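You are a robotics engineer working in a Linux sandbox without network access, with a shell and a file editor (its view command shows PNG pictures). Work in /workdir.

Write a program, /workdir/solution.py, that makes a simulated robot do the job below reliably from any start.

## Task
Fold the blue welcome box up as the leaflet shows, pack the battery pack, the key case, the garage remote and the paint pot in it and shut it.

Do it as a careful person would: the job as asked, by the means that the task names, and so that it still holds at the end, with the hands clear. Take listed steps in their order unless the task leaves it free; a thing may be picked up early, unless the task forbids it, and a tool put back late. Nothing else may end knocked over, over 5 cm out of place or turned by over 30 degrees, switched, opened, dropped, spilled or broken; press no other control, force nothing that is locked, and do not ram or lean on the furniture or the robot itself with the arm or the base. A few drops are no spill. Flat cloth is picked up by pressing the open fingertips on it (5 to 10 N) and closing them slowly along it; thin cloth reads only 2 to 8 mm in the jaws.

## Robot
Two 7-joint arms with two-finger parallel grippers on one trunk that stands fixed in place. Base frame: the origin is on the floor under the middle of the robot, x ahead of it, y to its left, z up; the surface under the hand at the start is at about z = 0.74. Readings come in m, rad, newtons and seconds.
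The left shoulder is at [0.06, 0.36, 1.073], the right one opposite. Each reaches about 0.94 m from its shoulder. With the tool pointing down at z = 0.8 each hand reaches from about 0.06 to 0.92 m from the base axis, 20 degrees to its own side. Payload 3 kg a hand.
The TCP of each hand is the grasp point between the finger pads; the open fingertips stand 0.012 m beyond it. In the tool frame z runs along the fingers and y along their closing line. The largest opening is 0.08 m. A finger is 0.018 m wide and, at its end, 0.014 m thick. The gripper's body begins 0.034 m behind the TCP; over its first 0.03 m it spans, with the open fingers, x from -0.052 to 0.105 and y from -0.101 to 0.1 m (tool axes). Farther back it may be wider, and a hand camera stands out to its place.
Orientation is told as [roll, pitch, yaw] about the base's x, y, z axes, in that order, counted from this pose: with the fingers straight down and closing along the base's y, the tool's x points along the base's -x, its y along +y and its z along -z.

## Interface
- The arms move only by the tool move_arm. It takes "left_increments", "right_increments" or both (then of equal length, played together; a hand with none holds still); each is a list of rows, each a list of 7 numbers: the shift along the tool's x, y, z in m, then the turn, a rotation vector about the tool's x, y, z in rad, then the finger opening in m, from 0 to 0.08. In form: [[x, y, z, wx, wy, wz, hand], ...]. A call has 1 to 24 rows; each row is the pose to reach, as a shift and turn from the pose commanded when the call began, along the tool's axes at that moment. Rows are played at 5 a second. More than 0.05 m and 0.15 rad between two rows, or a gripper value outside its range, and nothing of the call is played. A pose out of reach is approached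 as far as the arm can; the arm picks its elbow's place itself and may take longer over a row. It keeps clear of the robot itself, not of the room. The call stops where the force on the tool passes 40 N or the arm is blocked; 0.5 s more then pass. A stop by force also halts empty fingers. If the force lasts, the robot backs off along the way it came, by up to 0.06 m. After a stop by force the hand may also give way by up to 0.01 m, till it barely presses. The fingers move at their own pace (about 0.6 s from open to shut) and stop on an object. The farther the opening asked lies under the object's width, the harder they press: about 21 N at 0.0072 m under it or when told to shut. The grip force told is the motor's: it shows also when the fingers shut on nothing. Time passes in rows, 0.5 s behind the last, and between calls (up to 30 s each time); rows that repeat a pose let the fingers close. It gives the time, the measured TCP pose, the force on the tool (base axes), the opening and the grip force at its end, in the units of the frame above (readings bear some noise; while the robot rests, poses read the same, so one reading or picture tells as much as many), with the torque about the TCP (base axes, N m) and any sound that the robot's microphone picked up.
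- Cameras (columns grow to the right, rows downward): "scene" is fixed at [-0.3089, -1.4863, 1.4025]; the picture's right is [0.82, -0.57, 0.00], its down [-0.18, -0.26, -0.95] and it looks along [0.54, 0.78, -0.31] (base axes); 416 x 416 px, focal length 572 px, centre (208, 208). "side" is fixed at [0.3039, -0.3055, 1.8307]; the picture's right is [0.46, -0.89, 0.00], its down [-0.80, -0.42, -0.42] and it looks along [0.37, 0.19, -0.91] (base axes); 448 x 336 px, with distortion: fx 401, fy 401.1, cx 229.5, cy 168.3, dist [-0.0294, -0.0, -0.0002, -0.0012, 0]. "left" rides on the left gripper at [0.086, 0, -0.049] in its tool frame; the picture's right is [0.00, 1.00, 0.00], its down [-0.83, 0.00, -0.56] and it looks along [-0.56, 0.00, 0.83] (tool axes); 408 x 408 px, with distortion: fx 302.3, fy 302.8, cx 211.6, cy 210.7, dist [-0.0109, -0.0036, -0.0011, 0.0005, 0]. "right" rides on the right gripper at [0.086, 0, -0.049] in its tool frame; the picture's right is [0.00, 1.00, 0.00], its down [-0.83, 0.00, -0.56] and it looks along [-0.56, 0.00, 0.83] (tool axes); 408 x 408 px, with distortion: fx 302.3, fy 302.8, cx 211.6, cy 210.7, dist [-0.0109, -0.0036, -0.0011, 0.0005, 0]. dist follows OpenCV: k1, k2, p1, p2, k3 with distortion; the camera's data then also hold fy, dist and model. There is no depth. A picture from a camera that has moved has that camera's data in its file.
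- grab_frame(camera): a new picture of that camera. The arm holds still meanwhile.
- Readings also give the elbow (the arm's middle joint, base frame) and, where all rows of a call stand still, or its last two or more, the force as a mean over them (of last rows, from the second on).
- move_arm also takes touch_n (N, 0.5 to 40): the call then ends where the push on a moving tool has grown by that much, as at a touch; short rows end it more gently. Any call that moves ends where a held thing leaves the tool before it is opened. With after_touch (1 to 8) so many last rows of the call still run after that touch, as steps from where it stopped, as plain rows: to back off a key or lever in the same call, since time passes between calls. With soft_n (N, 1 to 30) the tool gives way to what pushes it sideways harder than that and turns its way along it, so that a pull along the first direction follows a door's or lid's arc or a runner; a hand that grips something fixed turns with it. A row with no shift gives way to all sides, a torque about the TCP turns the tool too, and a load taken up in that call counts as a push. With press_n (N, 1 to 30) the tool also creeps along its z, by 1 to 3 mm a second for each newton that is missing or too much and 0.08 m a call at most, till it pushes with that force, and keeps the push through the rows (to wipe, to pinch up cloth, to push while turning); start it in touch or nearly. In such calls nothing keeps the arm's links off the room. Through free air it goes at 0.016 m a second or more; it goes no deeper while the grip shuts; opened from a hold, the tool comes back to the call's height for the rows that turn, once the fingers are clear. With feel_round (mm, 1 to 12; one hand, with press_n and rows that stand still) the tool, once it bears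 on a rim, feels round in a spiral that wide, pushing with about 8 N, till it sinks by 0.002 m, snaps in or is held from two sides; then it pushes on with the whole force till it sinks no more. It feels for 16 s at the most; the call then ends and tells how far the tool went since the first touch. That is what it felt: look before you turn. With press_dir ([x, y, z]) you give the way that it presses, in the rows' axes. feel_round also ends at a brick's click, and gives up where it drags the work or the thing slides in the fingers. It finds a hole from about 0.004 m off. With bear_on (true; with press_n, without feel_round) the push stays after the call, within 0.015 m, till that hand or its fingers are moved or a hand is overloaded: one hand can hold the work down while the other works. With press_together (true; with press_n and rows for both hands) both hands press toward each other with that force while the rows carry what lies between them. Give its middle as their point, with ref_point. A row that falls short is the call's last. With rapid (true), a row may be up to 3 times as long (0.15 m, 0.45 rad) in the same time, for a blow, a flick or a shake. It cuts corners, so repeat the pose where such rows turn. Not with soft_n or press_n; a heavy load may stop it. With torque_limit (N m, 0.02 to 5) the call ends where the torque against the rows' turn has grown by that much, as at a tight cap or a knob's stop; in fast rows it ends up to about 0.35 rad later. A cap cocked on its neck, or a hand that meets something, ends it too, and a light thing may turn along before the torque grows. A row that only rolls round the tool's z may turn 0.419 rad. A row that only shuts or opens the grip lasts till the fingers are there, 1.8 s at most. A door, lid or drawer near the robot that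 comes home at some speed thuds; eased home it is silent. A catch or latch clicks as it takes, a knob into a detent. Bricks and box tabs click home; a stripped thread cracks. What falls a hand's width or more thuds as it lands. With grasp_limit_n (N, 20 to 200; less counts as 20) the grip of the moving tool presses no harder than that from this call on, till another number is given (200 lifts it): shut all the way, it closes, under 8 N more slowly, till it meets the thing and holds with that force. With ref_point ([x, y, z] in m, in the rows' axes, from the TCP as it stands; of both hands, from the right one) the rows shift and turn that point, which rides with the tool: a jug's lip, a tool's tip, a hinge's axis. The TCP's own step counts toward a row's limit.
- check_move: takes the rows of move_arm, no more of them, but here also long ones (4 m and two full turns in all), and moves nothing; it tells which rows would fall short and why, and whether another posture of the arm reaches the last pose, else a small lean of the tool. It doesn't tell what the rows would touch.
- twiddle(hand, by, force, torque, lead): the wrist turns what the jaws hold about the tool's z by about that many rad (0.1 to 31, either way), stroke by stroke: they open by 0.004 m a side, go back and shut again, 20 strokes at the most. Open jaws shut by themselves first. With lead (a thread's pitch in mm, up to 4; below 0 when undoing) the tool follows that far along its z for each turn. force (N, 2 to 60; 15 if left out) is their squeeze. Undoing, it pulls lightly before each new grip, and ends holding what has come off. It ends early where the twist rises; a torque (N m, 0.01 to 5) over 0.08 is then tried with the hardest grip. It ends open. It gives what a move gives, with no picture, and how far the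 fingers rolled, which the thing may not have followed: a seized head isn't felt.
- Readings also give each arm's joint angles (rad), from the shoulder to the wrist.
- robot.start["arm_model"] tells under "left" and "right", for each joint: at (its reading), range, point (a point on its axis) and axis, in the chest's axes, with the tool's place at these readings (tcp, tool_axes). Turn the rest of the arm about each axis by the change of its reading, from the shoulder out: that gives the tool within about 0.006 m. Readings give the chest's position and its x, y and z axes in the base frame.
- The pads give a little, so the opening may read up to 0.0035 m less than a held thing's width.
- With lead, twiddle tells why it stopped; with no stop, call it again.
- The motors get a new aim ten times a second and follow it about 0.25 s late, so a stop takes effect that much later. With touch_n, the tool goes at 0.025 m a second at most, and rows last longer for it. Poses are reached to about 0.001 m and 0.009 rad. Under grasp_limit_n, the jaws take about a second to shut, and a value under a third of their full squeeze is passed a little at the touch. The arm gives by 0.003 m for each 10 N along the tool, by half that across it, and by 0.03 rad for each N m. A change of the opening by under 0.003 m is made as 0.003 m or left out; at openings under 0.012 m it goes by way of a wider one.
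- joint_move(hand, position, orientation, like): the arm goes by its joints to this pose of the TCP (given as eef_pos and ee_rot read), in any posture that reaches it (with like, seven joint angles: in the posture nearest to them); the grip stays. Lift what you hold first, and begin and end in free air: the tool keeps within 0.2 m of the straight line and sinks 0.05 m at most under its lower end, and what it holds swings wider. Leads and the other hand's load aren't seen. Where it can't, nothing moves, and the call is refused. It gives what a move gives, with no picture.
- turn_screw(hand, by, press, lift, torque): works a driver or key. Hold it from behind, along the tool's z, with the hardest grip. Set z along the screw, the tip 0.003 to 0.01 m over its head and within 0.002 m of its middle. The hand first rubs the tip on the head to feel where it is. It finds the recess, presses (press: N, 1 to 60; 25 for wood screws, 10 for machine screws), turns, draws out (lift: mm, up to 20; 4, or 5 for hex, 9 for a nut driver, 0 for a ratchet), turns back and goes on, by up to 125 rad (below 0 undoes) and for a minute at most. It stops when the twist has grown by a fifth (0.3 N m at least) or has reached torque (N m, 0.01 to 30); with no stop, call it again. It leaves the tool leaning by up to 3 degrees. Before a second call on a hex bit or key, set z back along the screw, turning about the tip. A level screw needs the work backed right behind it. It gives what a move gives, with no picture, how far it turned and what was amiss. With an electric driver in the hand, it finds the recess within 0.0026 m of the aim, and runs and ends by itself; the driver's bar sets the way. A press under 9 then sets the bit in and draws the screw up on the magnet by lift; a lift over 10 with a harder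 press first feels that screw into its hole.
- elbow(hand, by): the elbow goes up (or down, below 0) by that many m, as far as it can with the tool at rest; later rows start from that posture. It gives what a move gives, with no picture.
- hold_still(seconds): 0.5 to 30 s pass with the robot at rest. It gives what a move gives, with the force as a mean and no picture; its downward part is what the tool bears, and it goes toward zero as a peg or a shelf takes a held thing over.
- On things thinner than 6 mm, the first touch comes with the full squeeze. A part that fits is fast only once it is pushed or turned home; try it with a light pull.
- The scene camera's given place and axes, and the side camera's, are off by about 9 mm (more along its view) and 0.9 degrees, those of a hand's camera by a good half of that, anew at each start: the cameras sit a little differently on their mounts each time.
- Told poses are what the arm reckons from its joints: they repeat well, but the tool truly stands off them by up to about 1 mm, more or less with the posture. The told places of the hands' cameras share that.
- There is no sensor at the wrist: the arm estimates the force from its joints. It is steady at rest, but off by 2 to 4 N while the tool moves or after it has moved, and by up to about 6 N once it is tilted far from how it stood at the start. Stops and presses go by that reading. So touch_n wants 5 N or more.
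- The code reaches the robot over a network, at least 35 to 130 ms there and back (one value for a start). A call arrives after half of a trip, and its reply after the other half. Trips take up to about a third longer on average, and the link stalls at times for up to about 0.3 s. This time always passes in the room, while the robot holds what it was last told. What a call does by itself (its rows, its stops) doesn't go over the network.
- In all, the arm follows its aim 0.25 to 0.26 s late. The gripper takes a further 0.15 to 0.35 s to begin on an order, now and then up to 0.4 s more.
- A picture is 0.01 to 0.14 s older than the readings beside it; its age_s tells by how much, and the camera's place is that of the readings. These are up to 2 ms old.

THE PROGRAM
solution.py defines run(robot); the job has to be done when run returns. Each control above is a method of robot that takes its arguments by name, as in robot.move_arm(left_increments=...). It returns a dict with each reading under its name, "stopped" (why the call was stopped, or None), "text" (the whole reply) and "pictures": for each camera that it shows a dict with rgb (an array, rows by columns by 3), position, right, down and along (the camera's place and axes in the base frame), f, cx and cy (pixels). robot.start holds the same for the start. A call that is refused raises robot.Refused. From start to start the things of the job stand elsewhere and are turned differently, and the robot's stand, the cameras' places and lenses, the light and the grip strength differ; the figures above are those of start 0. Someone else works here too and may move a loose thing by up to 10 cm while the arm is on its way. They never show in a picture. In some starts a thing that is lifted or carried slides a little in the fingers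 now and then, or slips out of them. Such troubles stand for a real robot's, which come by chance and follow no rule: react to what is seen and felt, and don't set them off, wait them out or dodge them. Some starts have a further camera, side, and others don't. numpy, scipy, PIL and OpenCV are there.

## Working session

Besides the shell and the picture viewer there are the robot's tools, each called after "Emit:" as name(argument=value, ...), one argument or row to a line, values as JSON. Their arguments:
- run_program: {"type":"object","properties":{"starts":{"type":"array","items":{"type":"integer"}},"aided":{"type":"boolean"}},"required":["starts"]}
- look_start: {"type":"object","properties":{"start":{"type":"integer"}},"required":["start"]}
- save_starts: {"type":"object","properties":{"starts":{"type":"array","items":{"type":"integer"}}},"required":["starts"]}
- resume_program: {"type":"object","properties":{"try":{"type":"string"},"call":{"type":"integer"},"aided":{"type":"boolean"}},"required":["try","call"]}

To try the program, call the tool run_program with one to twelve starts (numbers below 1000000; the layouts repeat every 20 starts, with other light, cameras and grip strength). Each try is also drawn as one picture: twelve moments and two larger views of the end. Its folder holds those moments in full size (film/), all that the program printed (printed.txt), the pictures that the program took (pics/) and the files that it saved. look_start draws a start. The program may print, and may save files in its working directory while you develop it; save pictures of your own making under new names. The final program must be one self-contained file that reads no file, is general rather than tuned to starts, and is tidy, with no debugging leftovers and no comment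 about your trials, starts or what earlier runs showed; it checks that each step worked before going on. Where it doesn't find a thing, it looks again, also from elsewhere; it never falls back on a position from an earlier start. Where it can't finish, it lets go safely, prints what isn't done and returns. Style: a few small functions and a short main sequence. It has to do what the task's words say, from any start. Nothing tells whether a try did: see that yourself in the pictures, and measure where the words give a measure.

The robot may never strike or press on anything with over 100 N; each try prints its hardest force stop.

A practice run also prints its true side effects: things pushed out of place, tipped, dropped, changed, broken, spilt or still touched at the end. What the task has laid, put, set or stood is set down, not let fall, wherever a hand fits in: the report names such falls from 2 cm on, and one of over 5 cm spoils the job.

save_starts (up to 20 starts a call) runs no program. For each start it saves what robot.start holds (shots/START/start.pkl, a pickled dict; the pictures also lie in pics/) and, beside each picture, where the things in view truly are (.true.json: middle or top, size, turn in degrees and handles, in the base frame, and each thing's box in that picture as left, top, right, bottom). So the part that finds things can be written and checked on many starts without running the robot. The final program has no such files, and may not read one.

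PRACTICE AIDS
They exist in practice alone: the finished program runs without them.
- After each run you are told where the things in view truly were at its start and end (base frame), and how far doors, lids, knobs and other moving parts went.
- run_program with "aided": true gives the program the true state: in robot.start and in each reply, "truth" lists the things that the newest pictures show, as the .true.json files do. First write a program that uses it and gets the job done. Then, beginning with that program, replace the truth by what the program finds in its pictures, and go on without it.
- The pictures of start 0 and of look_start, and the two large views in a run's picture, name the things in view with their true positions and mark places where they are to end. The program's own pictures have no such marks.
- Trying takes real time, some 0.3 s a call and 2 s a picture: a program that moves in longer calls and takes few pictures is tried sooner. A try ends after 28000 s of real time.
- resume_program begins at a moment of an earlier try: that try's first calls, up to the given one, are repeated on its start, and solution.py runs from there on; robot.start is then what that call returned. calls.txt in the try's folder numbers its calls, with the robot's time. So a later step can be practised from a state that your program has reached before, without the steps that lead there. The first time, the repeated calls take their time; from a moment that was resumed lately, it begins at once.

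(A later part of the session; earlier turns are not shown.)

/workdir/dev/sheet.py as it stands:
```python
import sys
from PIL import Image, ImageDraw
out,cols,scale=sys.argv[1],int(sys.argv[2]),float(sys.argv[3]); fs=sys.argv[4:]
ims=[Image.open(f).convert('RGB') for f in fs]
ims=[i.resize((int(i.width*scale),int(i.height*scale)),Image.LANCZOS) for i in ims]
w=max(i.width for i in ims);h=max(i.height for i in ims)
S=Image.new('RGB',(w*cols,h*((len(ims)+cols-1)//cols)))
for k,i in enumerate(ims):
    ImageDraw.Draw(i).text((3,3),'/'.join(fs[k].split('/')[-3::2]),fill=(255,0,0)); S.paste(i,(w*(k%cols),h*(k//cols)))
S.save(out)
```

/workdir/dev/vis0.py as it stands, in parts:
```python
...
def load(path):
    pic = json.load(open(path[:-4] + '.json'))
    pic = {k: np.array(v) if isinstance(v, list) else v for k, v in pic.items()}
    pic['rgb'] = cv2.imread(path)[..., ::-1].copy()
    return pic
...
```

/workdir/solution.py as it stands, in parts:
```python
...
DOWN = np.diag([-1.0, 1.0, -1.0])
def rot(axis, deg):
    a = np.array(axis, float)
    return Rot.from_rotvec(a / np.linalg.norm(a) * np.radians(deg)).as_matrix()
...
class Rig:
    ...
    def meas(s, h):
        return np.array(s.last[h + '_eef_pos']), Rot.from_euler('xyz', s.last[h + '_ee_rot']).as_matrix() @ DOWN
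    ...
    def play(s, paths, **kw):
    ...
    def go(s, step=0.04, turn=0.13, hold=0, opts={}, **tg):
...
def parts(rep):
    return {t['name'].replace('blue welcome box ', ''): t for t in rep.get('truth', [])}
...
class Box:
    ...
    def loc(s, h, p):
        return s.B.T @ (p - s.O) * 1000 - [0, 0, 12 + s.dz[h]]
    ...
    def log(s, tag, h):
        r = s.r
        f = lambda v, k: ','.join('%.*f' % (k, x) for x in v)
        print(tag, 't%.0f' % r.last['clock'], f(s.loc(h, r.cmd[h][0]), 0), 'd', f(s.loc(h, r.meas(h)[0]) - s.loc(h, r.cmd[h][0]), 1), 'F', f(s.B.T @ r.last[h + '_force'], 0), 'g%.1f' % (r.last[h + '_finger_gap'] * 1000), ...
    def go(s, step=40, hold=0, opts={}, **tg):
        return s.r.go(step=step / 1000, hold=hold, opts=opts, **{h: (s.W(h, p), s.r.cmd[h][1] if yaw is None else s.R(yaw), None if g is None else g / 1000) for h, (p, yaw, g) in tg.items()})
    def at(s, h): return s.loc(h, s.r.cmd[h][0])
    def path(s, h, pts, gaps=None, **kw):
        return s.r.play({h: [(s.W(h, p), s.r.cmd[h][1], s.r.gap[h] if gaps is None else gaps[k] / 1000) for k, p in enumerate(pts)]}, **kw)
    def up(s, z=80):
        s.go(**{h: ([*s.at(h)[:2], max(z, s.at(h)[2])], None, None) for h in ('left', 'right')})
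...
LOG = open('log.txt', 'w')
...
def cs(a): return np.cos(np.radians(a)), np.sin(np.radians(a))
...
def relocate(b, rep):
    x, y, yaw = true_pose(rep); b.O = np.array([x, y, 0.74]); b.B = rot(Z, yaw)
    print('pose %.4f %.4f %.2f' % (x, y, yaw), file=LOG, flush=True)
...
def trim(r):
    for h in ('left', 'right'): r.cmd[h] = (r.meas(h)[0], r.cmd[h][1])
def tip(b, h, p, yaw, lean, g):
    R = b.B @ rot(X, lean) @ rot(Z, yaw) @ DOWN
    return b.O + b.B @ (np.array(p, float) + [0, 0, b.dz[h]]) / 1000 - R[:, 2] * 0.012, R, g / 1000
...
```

Emit:
resume_program(
  try="016_start8",
  call=174,
  aided=true,
)

```text
start 8: the program crashed; ended at 300 s after 46 calls; force stops 1, the hardest at 40 N; side effects: none; picture: runs/021_start8/film.png
truly, at the start (base frame, m): blue welcome box middle [0.51, -0.053, 0.741], turned 5.0 degrees; battery pack middle [0.555, 0.378, 0.748], turned 77.0 degrees; blue welcome box inside top [0.51, -0.052, 0.743], turned 5.0 degrees; key case middle [0.606, -0.316, 0.749], turned -86.0 degrees; garage remote middle [0.548, -0.416, 0.748], turned 29.0 degrees; paint pot middle [0.714, 0.418, 0.75], turned -119.0 degrees; blue welcome box lid middle [0.489, 0.182, 0.741], turned to 0.0 degrees (shut 90.0, open 0.0); blue welcome box right lid wing middle [0.595, 0.195, 0.741], turned to 0.0 degrees (shut 90.0, open 0.0); blue welcome box lid flap middle [0.48, 0.293, 0.741], turned to 0.0 degrees (shut 90.0, open 0.0); blue welcome box left lid wing middle [0.384, 0.176, 0.741], turned to 0.0 degrees (shut 90.0, open 0.0); blue welcome box back wall middle [0.5, 0.067, 0.741], turned to -0.0 degrees (shut 90.0, open 0.0); blue welcome box inner wall middle [0.526, -0.228, 0.741], turned to 0.0 degrees (shut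 90.0, open 0.0); blue welcome box right back ear middle [0.615, 0.077, 0.741], turned to 0.0 degrees (shut 90.0, open 0.0); blue welcome box wall top middle [0.524, -0.201, 0.741], turned to -0.0 degrees (shut 90.0, open 0.0); blue welcome box front wall middle [0.521, -0.174, 0.741], turned to -0.0 degrees (shut 90.0, open 0.0); blue welcome box left front ear middle [0.406, -0.186, 0.741], turned to -0.0 degrees (shut 90.0, open 0.0)
truly, at the end (base frame, m): blue welcome box middle [0.524, -0.077, 0.741], turned 6.0 degrees; battery pack middle [0.555, 0.378, 0.748], turned 77.0 degrees; blue welcome box inside top [0.524, -0.075, 0.743], turned 6.0 degrees; key case middle [0.606, -0.316, 0.749], turned -86.0 degrees; garage remote middle [0.548, -0.416, 0.748], turned 29.0 degrees; paint pot middle [0.714, 0.418, 0.75], turned -119.0 degrees; blue welcome box inner wall middle [0.533, -0.166, 0.767], turned to 94.5 degrees (shut 90.0, open 0.0); blue welcome box front wall middle [0.534, -0.174, 0.766], turned to 89.4 degrees (shut 90.0, open 0.0); blue welcome box wall top middle [0.534, -0.17, 0.79], turned to 84.6 degrees (shut 90.0, open 0.0); blue welcome box lid flap middle [0.492, 0.243, 0.847], turned to 24.3 degrees (shut 90.0, open 0.0); blue welcome box left side middle [0.433, -0.086, 0.766], turned to 88.8 degrees (shut 90.0, open 0.0); blue welcome box right side middle [0.616, -0.068, 0.766], turned to 88.8 degrees (shut 90.0, open 0.0); blue welcome box left back ear middle [0.45, 0.009, 0.766], turned to 90.6 degrees (shut 90.0, open 0.0); blue welcome box right back ear middle [0.58, 0.022, 0.766], turned to 89.1 degrees (shut 90.0, open 0.0); blue welcome box lid middle [0.502, 0.146, 0.797], turned to -1.6 degrees (shut 90.0, open 0.0);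 blue welcome box back wall middle [0.512, 0.041, 0.752], turned to 24.5 degrees (shut 90.0, open 0.0)
truly, parts that move: blue welcome box lid turns from 90 (shut) to 0 (open) degrees: 0 at the start, -1.6 to 13.2 on the way, -1.6 at the end; blue welcome box right lid wing turns from 90 (shut) to 0 (open) degrees: 0 at the start, 0 to 0.2 on the way, 0.1 at the end; blue welcome box lid flap turns from 90 (shut) to 0 (open) degrees: 0 at the start, -6.2 to 89.7 on the way, 24.3 at the end; blue welcome box left lid wing turns from 90 (shut) to 0 (open) degrees: 0 at the start, 0 to 0.2 on the way, 0.2 at the end; blue welcome box back wall turns from 90 (shut) to 0 (open) degrees: -0 at the start, -0 to 87.9 on the way, 24.5 at the end; blue welcome box inner wall turns from 90 (shut) to 0 (open) degrees: 0 at the start, 0 to 94.5 on the way, 94.5 at the end; blue welcome box right back ear turns from 90 (shut) to 0 (open) degrees: 0 at the start, 0 to 89.5 on the way, 89.1 at the end; blue welcome box wall top turns from 90 (shut) to 0 (open) degrees: -0 at the start, -0 to 85.2 on the way, 84.6 at the end
STOPPED stopped in row 3 (right hand): the force on the tool passed its limit at 40 N (the readings are from after the stop); the commanded pose is now the measured one
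STOPPED stopped in row 3 (left hand): the arm was blocked (forearm on something outside); the commanded pose is now the measured one
STOPPED stopped in row 2 (left hand): the arm was blocked (forearm on something outside); the commanded pose is now the measured one
STOPPED stopped in row 3 (left hand): the arm was blocked (forearm on something outside); the commanded pose is now the measured one
STOPPED stopped in row 2 (left hand): the arm was blocked (forearm on something outside); the commanded pose is now the measured one
Traceback (most recent call last):
  File "solution.py", line 322, in run
    twist(robot, r, b, sg, 44); squeeze(robot, r, b, sg, 46)
    ~~~~~^^^^^^^^^^^^^^^^^^^^^
  File "solution.py", line 298, in twist
    r.play({h: [P(t, 195, 0) for t in seg]}); b.log('twist %d' % seg[-1], h)
    ~~~~~~^^^^^^^^^^^^^^^^^^^^^^^^^^^^^^^^^^
  File "solution.py", line 28, in play
    s.last = s.robot.move_arm(**args, **kw)
             ~~~~~~~~~~~~~~~~^^^^^^^^^^^^^^
Refused: row 1 steps farther than a row can; nothing moved
```

```bash
cd /workdir && cat runs/021_start8/log.txt | cut -c1-220; ls runs/021_start8/pics/*.png
```

```text
pose 0.5181 -0.0580 5.74
hold t247 -0,-60,-6 d -0.8,0.9,9.0 F -10,-3,24 g79.7 fw=89.4 iw=94 lbe=90.9 ls=88.8 lf=58.4 rs=88.8 wt=85.2 | box [0.518, -0.058, 0.741] 6 0
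pinch t250 -0,327,18 d -1.2,0.7,0.1 F -0,2,1 g2.6 lf=89.7
lift 30 t252 0,296,133 d -1.1,0.1,-0.8 F -1,0,-1 g2.6 l=13.2 lf=56.9 | box [0.519, -0.058, 0.741] 6 0
lift 60 t254 -0,212,218 d -1.3,0.5,-0.6 F -1,2,-2 g2.6 l=11 lf=27.7
lift 90 t256 -0,96,249 d -1.0,0.9,0.0 F -0,1,-3 g2.6 bw=83.1 l=8.7 lf=-1.5
lift 100 t257 -1,64,248 d 0.0,0.0,0.0 F -0,1,2 g2.6 bw=87.9 lf=-6.2 rbe=89.5 | box [0.521, -0.071, 0.742] 6 0 left hand out of reach, approached as far as the arm can: row 2 (row 2: the arm would meet the other arm; shor
down t260 0,260,181 d 0.1,-0.6,-1.5 F 1,-4,-2 g2.6 l=1.2 lf=48.4 | box [0.522, -0.071, 0.747] 6 3
open t261 0,260,181 d -0.1,0.2,-1.2 F 1,1,-0 g50.4 bw=27.6 l=-0.9 lf=24.4 | box [0.522, -0.07, 0.741] 6 0
off t262 0,260,231 d -0.2,-0.0,-1.5 F 1,1,-0 g50.4 
in t266 116,245,133 d 0.5,0.3,0.1 F 1,-1,-1 g70.3 rfe=89.9 | box [0.523, -0.07, 0.741] 6 0
pinch t268 116,245,133 d 0.4,0.4,-0.2 F 1,-1,-1 g0.0 
twist 24 t269 113,237,142 d -0.2,0.1,-0.3 F 1,0,-2 g0.0 
twist 48 t270 106,230,149 d -0.2,0.5,0.0 F 1,0,-0 g0.0 
twist 73 t272 95,226,153 d -0.2,1.1,-0.1 F 1,-0,-2 g0.0 
twist 97 t273 83,225,154 d -0.6,0.0,-0.4 F 2,-1,-1 g0.0 
twist 122 t275 72,228,151 d -0.1,1.0,0.0 F 1,-1,0 g0.0 
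back t277 101,228,152 d -0.1,0.2,-0.2 F 0,-0,0 g0.0 
off t280 101,274,197 d -0.0,-0.3,-0.5 F 1,-0,-1 g25.0 
in t283 89,254,125 d -0.1,0.5,-0.0 F 0,-0,0 g79.9 bw=25.5 l=-1.6 | box [0.523, -0.075, 0.741] 6 0
up t285 89,229,149 d -0.6,0.1,0.3 F 1,-1,-1 g79.9 | box [0.524, -0.076, 0.741] 6 0
roll 80 t286 75,229,149 d -0.4,0.5,-0.5 F 1,0,-2 g60.0 
roll 110 t288 65,229,149 d -0.2,0.1,0.4 F 2,0,-2 g44.9 
roll 140 t290 57,232,147 d -0.6,0.4,-0.1 F 2,-2,-1 g26.9 bw=24.5 | box [0.524, -0.077, 0.741] 6 0
shut t292 57,239,140 d -0.4,-0.1,0.2 F 1,-1,-1 g7.7 
open t293 57,220,158 d -0.3,0.7,-0.6 F 2,-2,-2 g60.2 
off t294 57,272,198 d -0.7,-0.5,-0.1 F 1,-1,0 g60.2 
in t298 -3,271,186 d 0.0,0.0,0.0 F 0,0,-1 g70.1  the left forearm leant on something, up to 26 N hardest press of base, trunk or arm so far: 41 N stopped in row 3 (left hand): the arm was blocked (forearm on something ou
pinch t300 -8,271,182 d 0.0,0.0,0.0 F 2,-1,-2 g0.0  the left forearm leant on something, up to 49 N hardest press of base, trunk or arm so far: 47 N stopped in row 2 (left hand): the arm was blocked (forearm on something
runs/021_start8/pics/214_right.png
runs/021_start8/pics/228_scene.png
runs/021_start8/pics/231_left.png
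runs/021_start8/pics/239_left.png
runs/021_start8/pics/247_left.png
runs/021_start8/pics/252_left.png
runs/021_start8/pics/258_left.png
```

View /workdir/runs/021_start8/film.png

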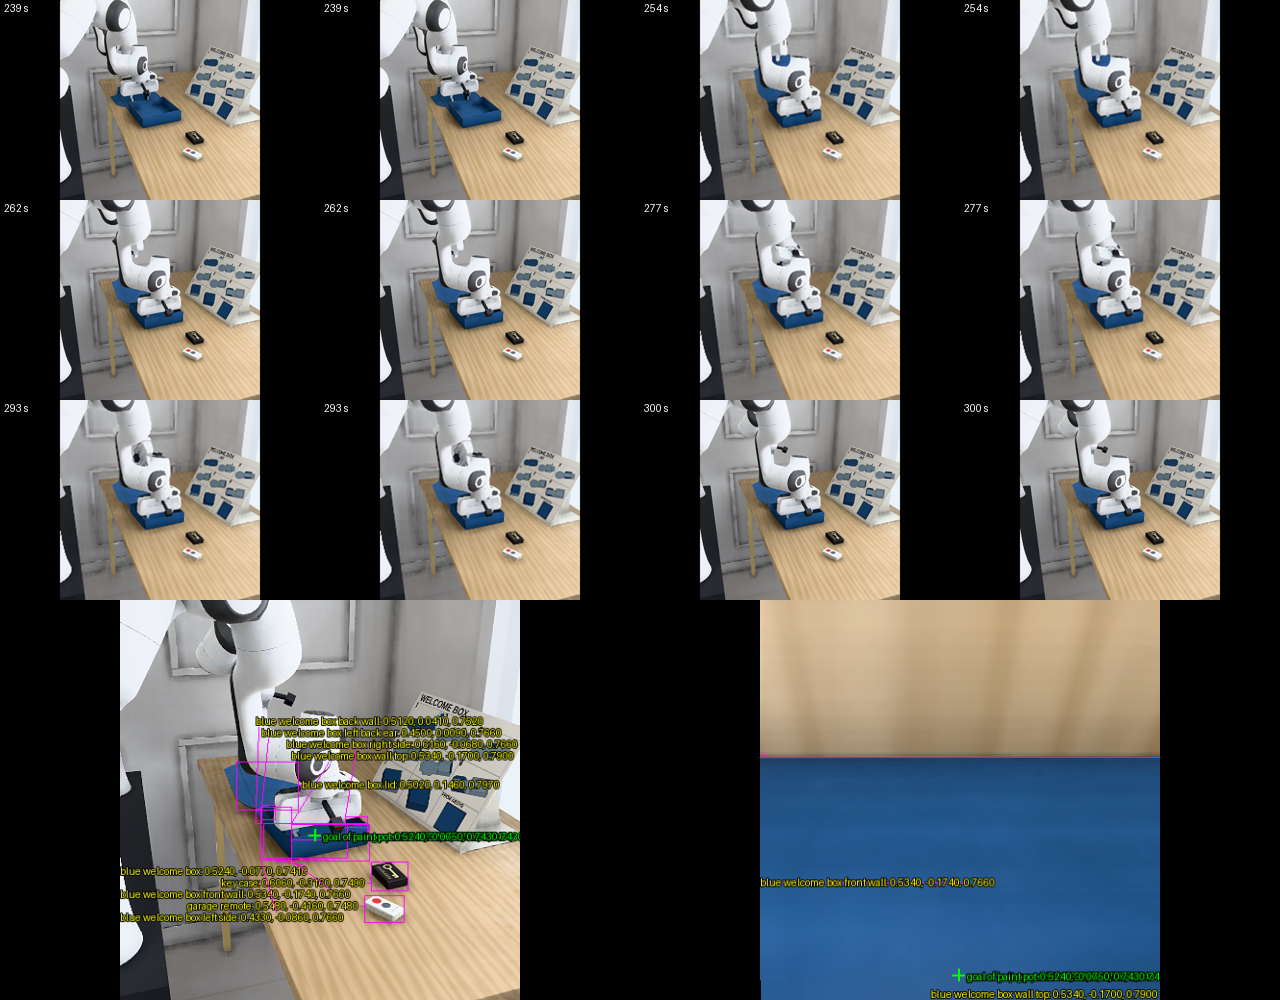

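```bash
cd /workdir && grep -n "lift 100" runs/021_start8/log.txt | cut -c100-700; tail -3 runs/021_start8/log.txt | cut -c1-400; python3 - <<'E'
import pickle
s=pickle.load(open('shots/8/start.pkl','rb'))
print(s.keys()); m=s['arm_model']
import pprint
for h in m:
    print(h); pprint.pprint(m[h],width=200,compact=True)
print(s['text'][:900])
E
```

```text
, 0.742] 6 0 left hand out of reach, approached as far as the arm can: row 2 (row 2: the arm would meet the other arm; short by 0.005 m and 0.0 rad) the right wrist leant on something, up to 8 N stopped in row 3 (right hand): the force on the tool passed its limit at 40 N (the readings are from after the stop); the commanded pose is now the measured one
off t294 57,272,198 d -0.7,-0.5,-0.1 F 1,-1,0 g60.2 
in t298 -3,271,186 d 0.0,0.0,0.0 F 0,0,-1 g70.1  the left forearm leant on something, up to 26 N hardest press of base, trunk or arm so far: 41 N stopped in row 3 (left hand): the arm was blocked (forearm on something outside); the commanded pose is now the measured one
pinch t300 -8,271,182 d 0.0,0.0,0.0 F 2,-1,-2 g0.0  the left forearm leant on something, up to 49 N hardest press of base, trunk or arm so far: 47 N stopped in row 2 (left hand): the arm was blocked (forearm on something outside); the commanded pose is now the measured one
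dict_keys(['stopped', 'text', 'clock', 'left_eef_pos', 'left_ee_rot', 'left_force', 'left_torque', 'left_finger_gap', 'left_gripper_force', 'left_joint angles', 'left_elbow', 'right_eef_pos', 'right_ee_rot', 'right_force', 'right_torque', 'right_finger_gap', 'right_gripper_force', 'right_joint angles', 'right_elbow', 'chest position', 'chest axes', 'pictures', 'arm_model'])
left
{'at': [0.18797, -0.06475, 0.08482, 2.39162, 0.00785, 0.81437, 0.26808],
 'axis': [[0.0, 0.0, -1.0], [0.1869, 0.9824, 0.0], [0.0636, -0.0121, -0.9979], [0.2693, 0.9631, 0.0055], [-0.7016, 0.1922, 0.6862], [0.2641, 0.9645, -0.0002], [-0.0001, 0.0002, 1.0]],
 'point': [[0.06, 0.36, 0.0], [0.06, 0.36, 0.0], [0.0399, 0.3638, 0.3153], [0.1192, 0.3416, 0.3207], [0.443, 0.2522, 0.1172], [0.443, 0.2522, 0.1172], [0.5279, 0.229, 0.0102]],
 'range': [[-2.86234, 2.86234], [-1.72788, 1.72788], [-2.86234, 2.86234], [0.10472, 3.03687], [-2.86234, 2.86234], [-0.57596, 3.12414], [-3.64774, 2.07694]],
 'slides': [False, False, False, False, False, False, False],
 'tcp': [0.5279, 0.229, -0.0898],
 'tool_axes': [[-1.0, -0.0009, -0.0001], [-0.0009, 1.0, -0.0002], [0.0001, -0.0002, -1.0]]}
right
{'at': [0.09931, -0.23614, 0.13247, 2.42583, 0.0391, 0.954, 0.2049],
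 'axis': [[0.0, 0.0, 1.0], [-0.0992, 0.9951, 0.0], [-0.2329, -0.0232, 0.9722], [-0.2262, 0.9736, -0.0309], [0.7964, 0.1666, -0.5814], [-0.2041, 0.979, 0.0009], [-0.0037, 0.0002, -1.0]],
 'point': [[0.06, -0.36, 0.0], [0.06, -0.36, 0.0], [-0.0136, -0.3673, 0.3072], [0.0644, -0.3486, 0.3264], [0.4165, -0.2718, 0.1702], [0.4165, -0.2718, 0.1702], [0.5023, -0.2538, 0.0629]],
 'range': [[-2.86234, 2.86234], [-1.72788, 1.72788], [-2.86234, 2.86234], [0.10472, 3.03687], [-2.86234, 2.86234], [-0.57596, 3.12414], [-3.64774, 2.07694]],
 'slides': [False, False, False, False, False, False, False],
 'tcp': [0.5019, -0.2538, -0.0371],
 'tool_axes': [[-1.0, -0.0005, 0.0037], [-0.0005, 1.0, 0.0002], [-0.0037, 0.0002, -1.0]]}
clock: 0.0
left_eef_pos: [0.5279, 0.2291, 0.9833]
left_ee_rot: [0.0, 0.0, 0.002]
left_force: [0.0, 0.0, 0.0]
left_torque: [0.0, 0.0, 0.0]
left_finger_gap: 0.0799
left_gripper_force: 0.1
left_joint angles: [0.188, -0.065, 0.086, 2.391, 0.007, 0.815, 0.269]
left_elbow: [0.119, 0.3421, 1.3939]
right_eef_pos: [0.502, -0.2536, 1.0359]
right_ee_rot: [0.0, 0.003, 0.002]
right_force: [0.0, 0.0, 0.0]
right_torque: [0.0, 0.0, 0.0]
right_finger_gap: 0.0799
right_gripper_force: 0.0
right_joint angles: [0.099, -0.236, 0.133, 2.426, 0.038, 0.955, 0.204]
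right_elbow: [0.065, -0.349, 1.3989]
chest position: [-0.0002, -0.0001, 1.073]
chest axes: [[1.0, 0.0004, 0.0], [-0.0004, 1.0, 0.0], [0.0, 0.0, 1.0]]
```

```bash
cd /workdir && tail -8 runs/021_start8/calls.txt | cut -c1-250; ls runs/021_start8/film | tail -5; python3 dev/sheet.py tmp/a.png 3 1.0 runs/021_start8/pics/228_scene.png runs/021_start8/pics/231_left.png runs/021_start8/pics/258_left.png $(ls runs/021_start8/film/*.png | tail -3)
```

```text
212 291.8 s grab_frame
213 293.0 s move_arm
214 293.9 s move_arm
215 295.7 s move_arm
216 297.5 s move_arm
217 297.5 s grab_frame
218 298.5 s move_arm
219 300.1 s move_arm
07_277s.png
08_293s.png
09_293s.png
10_300s.png
11_300s.png
```

View /workdir/tmp/a.png

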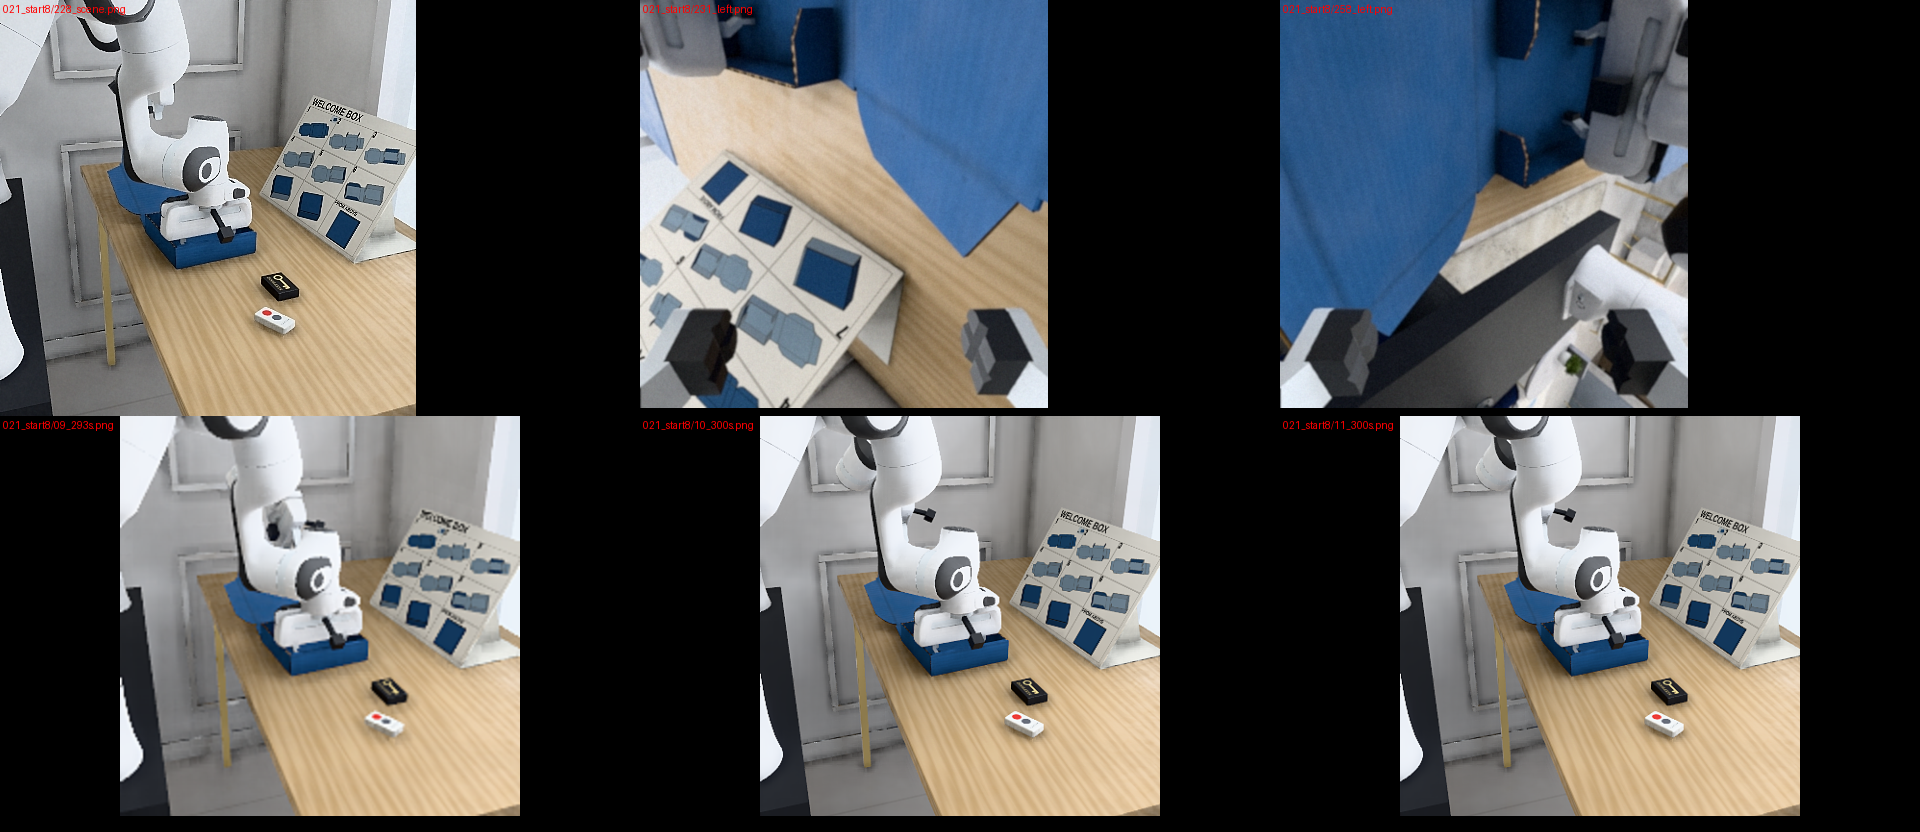

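```bash
cd /workdir
cat > dev/lib5.py <<'E'
def roll(robot, r, b, sg, top=40):
    yawB = -180 if sg > 0 else 0
    b.go(left=((sg * 101, 245, 60), yawB, 80)); r.cmd['left'] = (r.meas('left')[0], r.cmd['left'][1])
    b.go(left=((sg * 101, 245, 8), yawB, 80)); b.go(step=4, left=((sg * 101, 245, -7), yawB, 80)); b.log('pin', 'left')
    A = np.array([sg * 90, 0, 1.5])
    def P(t):
        T = rot(Y, sg * t); p = A + T @ (np.array([0, -93, 6 + 12]) - A) + 3 * Z * min(1, t / 20)
        return b.O + b.B @ (p + b.dz['right'] * Z) / 1000, b.B @ T @ DOWN, 0.0
    for seg in np.array_split(np.linspace(0, top, 13)[1:], 4):
        r.play({'right': [P(t) for t in seg]}); b.log('roll %d T%s' % (seg[-1], r.last['right_torque']), 'right')
    print(r.last['right_joint angles'], r.last['right_elbow'], r.last['left_elbow'], file=LOG)
    robot.grab_frame(camera='scene')
    r.play({'right': [P(t) for t in np.linspace(top, 0, 9)[1:]]}); b.log('back', 'right')
    b.go(left=((sg * 101, 245, 60), yawB, 80)); b.log('unpin', 'left')
def over(robot, r, b, sg, top=170, dwell=2):
    h = 'left'; u = np.array([sg, 0, 0.]); H = np.array([sg * 87, 296, 1.5])
    def C(th, pre=0):
        c, sn = cs(th)
        p = H + 1.5 * (u * sn - Z * c) + (38.5 * (u * c + Z * sn) - 7 * Z if th < 90 else 31.5 * (u * c + Z * sn))
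        return p + (14 - pre) * u - Z * np.interp(th, [120, 170], [0, 4])
    b.go(left=((sg * 146, 296, 60), -90, 0), right=((-sg * 12, 188, 70), 90, 80)); trim(r)
    relocate(b, robot.grab_frame(camera='left'))
    b.go(left=((sg * 146, 296, 8), -90, 0), right=((-sg * 12, 188, 8), 90, 80)); b.go(step=4, left=((sg * 146, 296, 2), -90, 0), right=((-sg * 12, 188, -8), 90, 80)); b.log('hold', 'right')
    b.path(h, [C(13, -2), C(13, 1), C(14, 3)]); b.log('edge', h)
    for seg in np.array_split(np.linspace(18, top, 24), 6):
        b.path(h, [C(t, np.interp(t, [20, 50, 120, 160], [4, 6, 4, 0])) for t in seg]); b.log('arc %d' % seg[-1], h)
    b.path(h, [b.at(h)] * dwell + [C(t) + 3 * Z for t in range(top - 10, 90, -12)] + [C(90, -5) + 30 * Z]); b.log('free', h)
    b.up(70)
E
cat > dev/e15.py <<'E'
def run(robot):
    r = Rig(robot); b = Box(r, 0.5175, -0.058, 5.67); b.dz = {'left': 0.1, 'right': -0.7}
    b.go(left=((0, 245, 70), -90, 80), right=((0, -93, 70), 0, 40)); trim(r)
    relocate(b, robot.grab_frame(camera='right'))
    b.go(step=15, right=((0, -93, 6), 0, 40)); b.go(right=((0, -93, 6), 0, 0)); b.log('grip', 'right')
    for sg in (1, -1): roll(robot, r, b, sg)
    b.go(right=((0, -93, 6), 0, 40)); b.up(70); b.log('off', 'right')
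    for sg in (-1, 1): over(robot, r, b, sg)
    robot.grab_frame(camera='scene')
E
cat dev/lib[0-5].py dev/e15.py > solution.py
```

```text
(no output)
```

Emit:
resume_program(
  try="016_start8",
  call=174,
  aided=true,
)

```text
start 8: the program ran to its end; ended at 317 s after 54 calls; force stops 0; side effects: none; picture: runs/022_start8/film.png
truly, at the start (base frame, m): blue welcome box middle [0.51, -0.053, 0.741], turned 5.0 degrees; battery pack middle [0.555, 0.378, 0.748], turned 77.0 degrees; blue welcome box inside top [0.51, -0.052, 0.743], turned 5.0 degrees; key case middle [0.606, -0.316, 0.749], turned -86.0 degrees; garage remote middle [0.548, -0.416, 0.748], turned 29.0 degrees; paint pot middle [0.714, 0.418, 0.75], turned -119.0 degrees; blue welcome box lid middle [0.489, 0.182, 0.741], turned to 0.0 degrees (shut 90.0, open 0.0); blue welcome box right lid wing middle [0.595, 0.195, 0.741], turned to 0.0 degrees (shut 90.0, open 0.0); blue welcome box lid flap middle [0.48, 0.293, 0.741], turned to 0.0 degrees (shut 90.0, open 0.0); blue welcome box left lid wing middle [0.384, 0.176, 0.741], turned to 0.0 degrees (shut 90.0, open 0.0); blue welcome box back wall middle [0.5, 0.067, 0.741], turned to -0.0 degrees (shut 90.0, open 0.0); blue welcome box inner wall middle [0.526, -0.228, 0.741], turned to 0.0 degrees (shut 90.0, open 0.0); blue welcome box right back ear middle [0.615, 0.077, 0.741], turned to 0.0 degrees (shut 90.0, open 0.0); blue welcome box wall top middle [0.524, -0.201, 0.741], turned to -0.0 degrees (shut 90.0, open 0.0); blue welcome box front wall middle [0.521, -0.174, 0.741], turned to -0.0 degrees (shut 90.0, open 0.0); blue welcome box left front ear middle [0.406, -0.186, 0.741], turned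 to -0.0 degrees (shut 90.0, open 0.0)
truly, at the end (base frame, m): blue welcome box middle [0.522, -0.054, 0.742], turned 6.0 degrees; battery pack middle [0.555, 0.378, 0.748], turned 77.0 degrees; key case middle [0.606, -0.316, 0.749], turned -86.0 degrees; garage remote middle [0.548, -0.416, 0.748], turned 29.0 degrees; paint pot middle [0.714, 0.418, 0.75], turned -119.0 degrees; blue welcome box right lid wing middle [0.584, 0.193, 0.76], turned to 89.5 degrees (shut 90.0, open 0.0); blue welcome box lid middle [0.498, 0.181, 0.741], turned to 0.1 degrees (shut 90.0, open 0.0); blue welcome box back wall middle [0.51, 0.066, 0.742], turned to -0.1 degrees (shut 90.0, open 0.0); blue welcome box left lid wing middle [0.41, 0.175, 0.76], turned to 88.0 degrees (shut 90.0, open 0.0); blue welcome box left back ear middle [0.448, 0.031, 0.766], turned to 90.8 degrees (shut 90.0, open 0.0); blue welcome box right back ear middle [0.577, 0.045, 0.766], turned to 89.1 degrees (shut 90.0, open 0.0); blue welcome box lid flap middle [0.488, 0.282, 0.758], turned to 58.3 degrees (shut 90.0, open 0.0); blue welcome box left side middle [0.43, -0.064, 0.766], turned to 88.7 degrees (shut 90.0, open 0.0); blue welcome box right side middle [0.613, -0.045, 0.766], turned to 88.7 degrees (shut 90.0, open 0.0); blue welcome box inner wall middle [0.531, -0.144, 0.767], turned to 96.1 degrees (shut 90.0, open 0.0); blue welcome box wall top middle [0.531, -0.147, 0.79], turned to 83.0 degrees (shut 90.0, open 0.0)
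truly, parts that move: blue welcome box lid turns from 90 (shut) to 0 (open) degrees: 0 at the start, 0 to 1.9 on the way, 0.1 at the end; blue welcome box right lid wing turns from 90 (shut) to 0 (open) degrees: 0 at the start, 0 to 171.9 on the way, 89.5 at the end; blue welcome box lid flap turns from 90 (shut) to 0 (open) degrees: 0 at the start, 0 to 58.4 on the way, 58.3 at the end; blue welcome box left lid wing turns from 90 (shut) to 0 (open) degrees: 0 at the start, 0 to 169.9 on the way, 88 at the end; blue welcome box back wall turns from 90 (shut) to 0 (open) degrees: -0 at the start, -0.1 to -0 on the way, -0.1 at the end; blue welcome box inner wall turns from 90 (shut) to 0 (open) degrees: 0 at the start, 0 to 96.3 on the way, 96.1 at the end; blue welcome box right back ear turns from 90 (shut) to 0 (open) degrees: 0 at the start, 0 to 89.2 on the way, 89.1 at the end; blue welcome box wall top turns from 90 (shut) to 0 (open) degrees: -0 at the start, -0 to 85.4 on the way, 83 at the end
```

```bash
cd /workdir && cat runs/022_start8/log.txt | cut -c1-220; tail -1 runs/022_start8/calls.txt
```

```text
pose 0.5181 -0.0580 5.74
grip t248 0,-93,6 d -0.6,-0.1,-0.3 F -3,-0,1 g9.1 fw=89.5 iw=95.2 lfe=89.7 ls=88.8 lf=58.4 rs=88.8 wt=85.4 | box [0.518, -0.058, 0.742] 6 0
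pin t253 101,245,-7 d 0.6,-0.1,10.0 F -7,6,26 g79.9 rbe=89.1 | box [0.518, -0.058, 0.742] 5 0
roll 10 T[0.07, -0.15, -0.15] t254 4,-93,23 d -0.4,-0.2,0.0 F 2,-0,-0 g9.1 rlw=9.1 | box [0.52, -0.058, 0.758] 5 9
roll 20 T[-0.19, -0.2, -0.03] t256 11,-93,39 d -0.8,0.2,-0.1 F 1,3,1 g9.1 l=1.3 rlw=18.4 | box [0.524, -0.058, 0.774] 5 19
roll 30 T[-0.04, -0.41, 0.11] t257 20,-93,52 d -1.0,0.1,0.0 F -1,2,-2 g9.1 rlw=27.3 | box [0.53, -0.057, 0.787] 5 28
roll 40 T[-0.21, -0.17, 0.02] t258 32,-93,63 d -0.8,-0.1,0.0 F -0,1,-2 g9.1 rlw=36.7 | box [0.539, -0.056, 0.8] 5 37
[0.321, 0.75, 0.031, 1.625, 0.134, 1.447, 0.188] [0.3209, -0.2701, 1.248] [0.3258, 0.4258, 1.25]
back t260 0,-93,6 d -0.6,-1.2,1.7 F 1,-2,-0 g9.1 rlw=0.1 wt=84.7 | box [0.519, -0.059, 0.743] 5 0
unpin t261 101,245,60 d 0.6,0.3,-1.0 F 1,0,-1 g79.9 l=0.2 rlw=8.9 | box [0.518, -0.058, 0.742] 5 0
pin t270 -101,245,-7 d 0.4,-0.3,9.7 F -5,4,30 g79.9 iw=95.9 lbe=90.8
roll 10 T[0.1, -0.02, -0.15] t271 -4,-93,23 d -0.7,-0.6,0.2 F 1,1,-0 g9.1 llw=9.4 | box [0.517, -0.059, 0.758] 5 10
roll 20 T[0.29, 0.01, -0.1] t272 -11,-93,39 d -0.6,-0.4,0.4 F -0,-0,-1 g9.1 llw=18.7 l=1.3 | box [0.513, -0.059, 0.774] 5 19
roll 30 T[0.19, -0.1, -0.12] t273 -20,-93,52 d -0.6,-0.4,0.4 F -1,-1,-1 g9.1 llw=28.1 | box [0.507, -0.059, 0.788] 6 29
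roll 40 T[0.39, -0.2, -0.01] t274 -32,-93,63 d 2.8,-0.2,-2.2 F -1,-1,-2 g9.1 llw=35 | box [0.5, -0.06, 0.797] 6 36 right hand out of reach, approached as far as the arm can: row 3 (row 3: joint 6 at its end (1 is at the 
[1.264, 0.613, -0.705, 2.677, -0.003, -0.553, 0.67] [0.1811, -0.1538, 1.2959] [0.241, 0.3001, 1.338]
back t276 0,-93,6 d -0.5,-0.7,0.6 F -5,-6,10 g9.1 llw=-0 l=0 | box [0.519, -0.059, 0.742] 5 0
unpin t278 -101,245,60 d -0.5,-0.7,-1.1 F -0,2,-0 g79.9 llw=8.5 | box [0.519, -0.057, 0.741] 6 0
off t280 0,-93,70 d 2.3,-0.8,-3.4 F -1,-2,0 g40.3 wt=83 | box [0.519, -0.057, 0.742] 6 0
pose 0.5192 -0.0570 5.74
hold t286 12,188,-8 d -2.0,1.5,11.3 F -6,-4,21 g79.0 | box [0.52, -0.056, 0.742] 6 0
edge t287 -136,296,2 d -1.5,0.6,0.1 F -3,1,2 g0.0 llw=9.9 | box [0.52, -0.055, 0.742] 6 0
arc 37 t289 -127,296,17 d -2.6,1.8,-1.6 F -7,5,-1 g0.0 llw=29.2 | box [0.521, -0.055, 0.742] 5 0
arc 64 t290 -113,296,29 d -3.1,1.8,0.3 F -8,4,2 g0.0 llw=56.1 | box [0.522, -0.055, 0.742] 5 0
arc 90 t291 -97,296,33 d -1.2,0.6,0.8 F -3,3,3 g0.0 llw=86.4
arc 117 t293 -84,296,30 d -1.0,0.3,1.6 F -2,1,3 g0.0 llw=110.4
arc 143 t294 -75,296,20 d 1.1,0.0,2.3 F 1,-0,6 g0.0 llw=138.1
arc 170 t295 -70,296,4 d 2.3,-0.1,3.0 F 4,-0,6 g0.0 llw=169.9
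free t298 -107,296,63 d -0.1,0.6,0.3 F 1,0,-1 g0.0 llw=88.1
pose 0.5205 -0.0552 5.36
hold t304 -12,188,-8 d -2.5,1.1,11.0 F -9,-6,25 g78.7 | box [0.521, -0.055, 0.742] 5 0
edge t305 136,296,2 d 2.6,0.3,2.4 F 8,-0,1 g0.0 rlw=11.7 | box [0.521, -0.054, 0.742] 5 0
arc 37 t306 127,296,17 d 3.8,1.0,3.0 F 11,3,-1 g0.0 rlw=35.4 | box [0.522, -0.054, 0.742] 6 0
arc 64 t308 113,296,29 d 2.6,1.1,4.4 F 10,2,5 g0.0 rlw=65.3
arc 90 t309 97,296,33 d 1.2,0.4,2.8 F 5,2,3 g0.0 rlw=94.5
arc 117 t310 84,296,30 d 1.5,0.4,2.3 F 5,1,2 g0.0 rlw=117.4
arc 143 t312 75,296,20 d -0.5,0.1,3.1 F 0,2,7 g0.0 rlw=142.8
arc 170 t313 70,296,4 d -0.9,-0.3,2.7 F 0,1,5 g0.0 rlw=171.9
free t316 108,296,63 d -0.8,0.4,1.6 F 0,-0,-0 g0.0 rlw=89.6
228 316.6 s grab_frame
```

```bash
cd /workdir
cat > dev/lib6.py <<'E'
def pack(robot, r, b):
    T = {}
    for cam in ('scene', 'left', 'right'): T.update(parts(robot.grab_frame(camera=cam)))
    T.update({'battery pack': dict(centre=[.555, .378], yaw=77), 'paint pot': dict(centre=[.714, .418], yaw=90), 'key case': dict(centre=[.606, -.316], yaw=-86), 'garage remote': dict(centre=[.548, -.416], yaw=29 + 90)})
    for name, h, w, spot in (('battery pack', 'left', 53, (-31, 39)), ('paint pot', 'left', 42, (35, -36)), ('key case', 'right', 45, (-34, -36)), ('garage remote', 'right', 34, (39, 39))):
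        o = 'left' if h == 'right' else 'right'; out = -90 if h == 'left' else 90
        p = b.loc(h, np.array([*T[name]['centre'][:2], .74]))[:2]; yaw = (T[name]['yaw'] - 5.6 - out + 90) % 180 - 90 + out
        b.go(**{h: ((*p, 90), yaw, 80), o: ((0, -250 if o == 'right' else 300, 120), -out, None)}); trim(r)
        b.go(step=25, **{h: ((*p, 4), yaw, 80)}); b.go(**{h: ((*p, 4), yaw, 0)}); b.log('grip', h)
        b.go(**{h: ((*p, 90), yaw, 0)}); b.go(**{h: ((*spot, 90), out, 0)}); trim(r)
        b.go(step=25, **{h: ((*spot, 15), out, 0)}); b.go(step=4, **{h: ((*spot, 7), out, 0)}); b.log('set', h)
        b.go(**{h: ((*spot, 7), out, w + 8)}); b.log('open', h); b.go(**{h: ((*spot, 90), out, None)})
    robot.grab_frame(camera='right')
def d(a): c, sn = cs(a); return np.array([0, c, sn])
def corner(t): return np.array([0, 96.5, 1.5]) + 48.1 * d(min(90, max(t - 10, t / 2))) + 182.9 * d(t)
def shut(robot, r, b):
    h = 'left'
    b.go(left=((0, 338, 90), 0, 60), right=((0, -93, 90), 0, 30)); trim(r)
    relocate(b, robot.grab_frame(camera='right'))
    b.go(step=25, left=((0, 335, 18), 0, 60), right=((0, -93, 25), 0, 30)); b.go(left=((0, 327.5, 18), 0, 60)); b.go(left=((0, 327.5, 18), 0, 0), right=((0, -93, 25), 0, 0)); b.log('pinch', h)
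    def pinched(t):
        lean = np.interp(t, [25, 70], [0, 30]); return tip(b, h, corner(t) + 16.5 * d(90 + lean), 0, lean, 0)
    def hook(Q, g, lean=30): return tip(b, h, Q + g / 2 * d(180 + lean), 0, lean, g)
    def Q(t, k=35): return corner(t) + 1.5 * d(t - 90) - k * d(max(t, 120))
    r.play({h: [pinched(t) for t in np.linspace(0, 75, 16)[1:]]}); b.log('lift', h)
    r.play({h: [hook(Q(75, -16.5), g) for g in (8, 16, 24, 32, 40)]}); b.log('open', h)
    r.play({h: [hook(Q(75 + k / 2, -16.5 + 5.15 * k), 40 + 4 * k) for k in range(1, 11)]}); b.log('hook', h)
    robot.grab_frame(camera='scene')
    b.go(right=((0, -93, 25), 0, 30)); b.go(right=((0, -93, 60), 0, 30)); b.go(right=((0, -380, 100), 0, 30)); b.log('f off', h)
    for seg in np.array_split(np.arange(85, 161, 5), 4):
        r.play({h: [hook(Q(t), 80) for t in seg]}); b.log('arc %d' % seg[-1], h)
    robot.grab_frame(camera='scene'); robot.grab_frame(camera='left')
    for seg in np.array_split(np.linspace(80, 36, 12)[1:], 2):
        r.play({h: [hook(Q(160), g) for g in seg]}); b.log('tuck', h)
    robot.grab_frame(camera='left')
    for seg in ((162, 164, 166), (168, 170, 171)):
        r.play({h: [hook(Q(t), 36) for t in seg]}); b.log('enter %d' % seg[-1], h)
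    robot.grab_frame(camera='scene'); robot.grab_frame(camera='left')
    r.play({h: [hook(Q(171), g) for g in (40, 44, 48)]}); b.log('let', h)
    r.play({h: [hook(Q(171 + k * .6), 48, 30 - 5 * k) for k in range(1, 7)]}); b.log('upright', h)
    for t in (177, 179, 180, 181, 182):
        r.play({h: [hook(Q(t), 48, 0)]}); b.log('press %d' % t, h)
    b.go(left=(b.at(h) + 60 * Z, 0, 48)); b.log('off', h)
    r.last = robot.hold_still(seconds=10); robot.grab_frame(camera='scene'); b.go(left=(b.at(h) + 60 * Z, 0, 48)); b.log('later', h)
E
cat > dev/e16.py <<'E'
def run(robot):
    r = Rig(robot); b = Box(r, 0.522, -0.054, 5.67); b.dz = {'left': 0.1, 'right': -0.7}
    pack(robot, r, b); shut(robot, r, b)
E
cat dev/lib[0-6].py dev/e16.py > solution.py
```

```text
(no output)
```

Emit:
resume_program(
  try="022_start8",
  call=228,
  aided=true,
)

```text
start 8: the program ran to its end; ended at 428 s after 76 calls; force stops 0; side effects: none; picture: runs/023_start8/film.png
truly, at the start (base frame, m): blue welcome box middle [0.51, -0.053, 0.741], turned 5.0 degrees; battery pack middle [0.555, 0.378, 0.748], turned 77.0 degrees; blue welcome box inside top [0.51, -0.052, 0.743], turned 5.0 degrees; key case middle [0.606, -0.316, 0.749], turned -86.0 degrees; garage remote middle [0.548, -0.416, 0.748], turned 29.0 degrees; paint pot middle [0.714, 0.418, 0.75], turned -119.0 degrees; blue welcome box lid middle [0.489, 0.182, 0.741], turned to 0.0 degrees (shut 90.0, open 0.0); blue welcome box right lid wing middle [0.595, 0.195, 0.741], turned to 0.0 degrees (shut 90.0, open 0.0); blue welcome box lid flap middle [0.48, 0.293, 0.741], turned to 0.0 degrees (shut 90.0, open 0.0); blue welcome box left lid wing middle [0.384, 0.176, 0.741], turned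 to 0.0 degrees (shut 90.0, open 0.0); blue welcome box back wall middle [0.5, 0.067, 0.741], turned to -0.0 degrees (shut 90.0, open 0.0); blue welcome box inner wall middle [0.526, -0.228, 0.741], turned to 0.0 degrees (shut 90.0, open 0.0); blue welcome box right back ear middle [0.615, 0.077, 0.741], turned to 0.0 degrees (shut 90.0, open 0.0); blue welcome box wall top middle [0.524, -0.201, 0.741], turned to -0.0 degrees (shut 90.0, open 0.0); blue welcome box front wall middle [0.521, -0.174, 0.741], turned to -0.0 degrees (shut 90.0, open 0.0); blue welcome box left front ear middle [0.406, -0.186, 0.741], turned to -0.0 degrees (shut 90.0, open 0.0)
truly, at the end (base frame, m): blue welcome box middle [0.524, -0.068, 0.741], turned 6.0 degrees; battery pack middle [0.489, -0.03, 0.751], turned 96.0 degrees; blue welcome box inside top [0.524, -0.066, 0.743], turned 6.0 degrees; key case middle [0.495, -0.105, 0.752], turned -84.0 degrees; garage remote middle [0.56, -0.021, 0.751], turned 5.0 degrees; paint pot middle [0.562, -0.096, 0.753], turned -114.0 degrees; blue welcome box wall top middle [0.533, -0.161, 0.79], turned to 81.9 degrees (shut 90.0, open 0.0); blue welcome box inner wall middle [0.533, -0.157, 0.767], turned to 97.2 degrees (shut 90.0, open 0.0); blue welcome box front wall middle [0.533, -0.164, 0.766], turned to 89.5 degrees (shut 90.0, open 0.0); blue welcome box left side middle [0.432, -0.077, 0.766], turned to 88.7 degrees (shut 90.0, open 0.0); blue welcome box right side middle [0.615, -0.058, 0.766], turned to 88.7 degrees (shut 90.0, open 0.0); blue welcome box left back ear middle [0.45, 0.018, 0.766], turned to 90.6 degrees (shut 90.0, open 0.0); blue welcome box right back ear middle [0.579, 0.032, 0.766], turned to 88.9 degrees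 (shut 90.0, open 0.0); blue welcome box back wall middle [0.512, 0.052, 0.747], turned to 14.0 degrees (shut 90.0, open 0.0); blue welcome box lid middle [0.5, 0.164, 0.771], turned to -2.9 degrees (shut 90.0, open 0.0); blue welcome box right lid wing middle [0.587, 0.173, 0.79], turned to 89.5 degrees (shut 90.0, open 0.0)
truly, parts that move: blue welcome box lid turns from 90 (shut) to 0 (open) degrees: 0 at the start, -3.6 to 12 on the way, -2.9 at the end; blue welcome box right lid wing turns from 90 (shut) to 0 (open) degrees: 0 at the start, 0 to 171.9 on the way, 89.5 at the end; blue welcome box lid flap turns from 90 (shut) to 0 (open) degrees: 0 at the start, 0 to 89.7 on the way, 58.5 at the end; blue welcome box left lid wing turns from 90 (shut) to 0 (open) degrees: 0 at the start, 0 to 169.9 on the way, 87.9 at the end; blue welcome box back wall turns from 90 (shut) to 0 (open) degrees: -0 at the start, -1.3 to 14 on the way, 14 at the end; blue welcome box inner wall turns from 90 (shut) to 0 (open) degrees: 0 at the start, 0 to 97.5 on the way, 97.2 at the end; blue welcome box right back ear turns from 90 (shut) to 0 (open) degrees: 0 at the start, 0 to 89.2 on the way, 88.9 at the end; blue welcome box wall top turns from 90 (shut) to 0 (open) degrees: -0 at the start, -0 to 85.4 on the way, 81.9 at the end
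```

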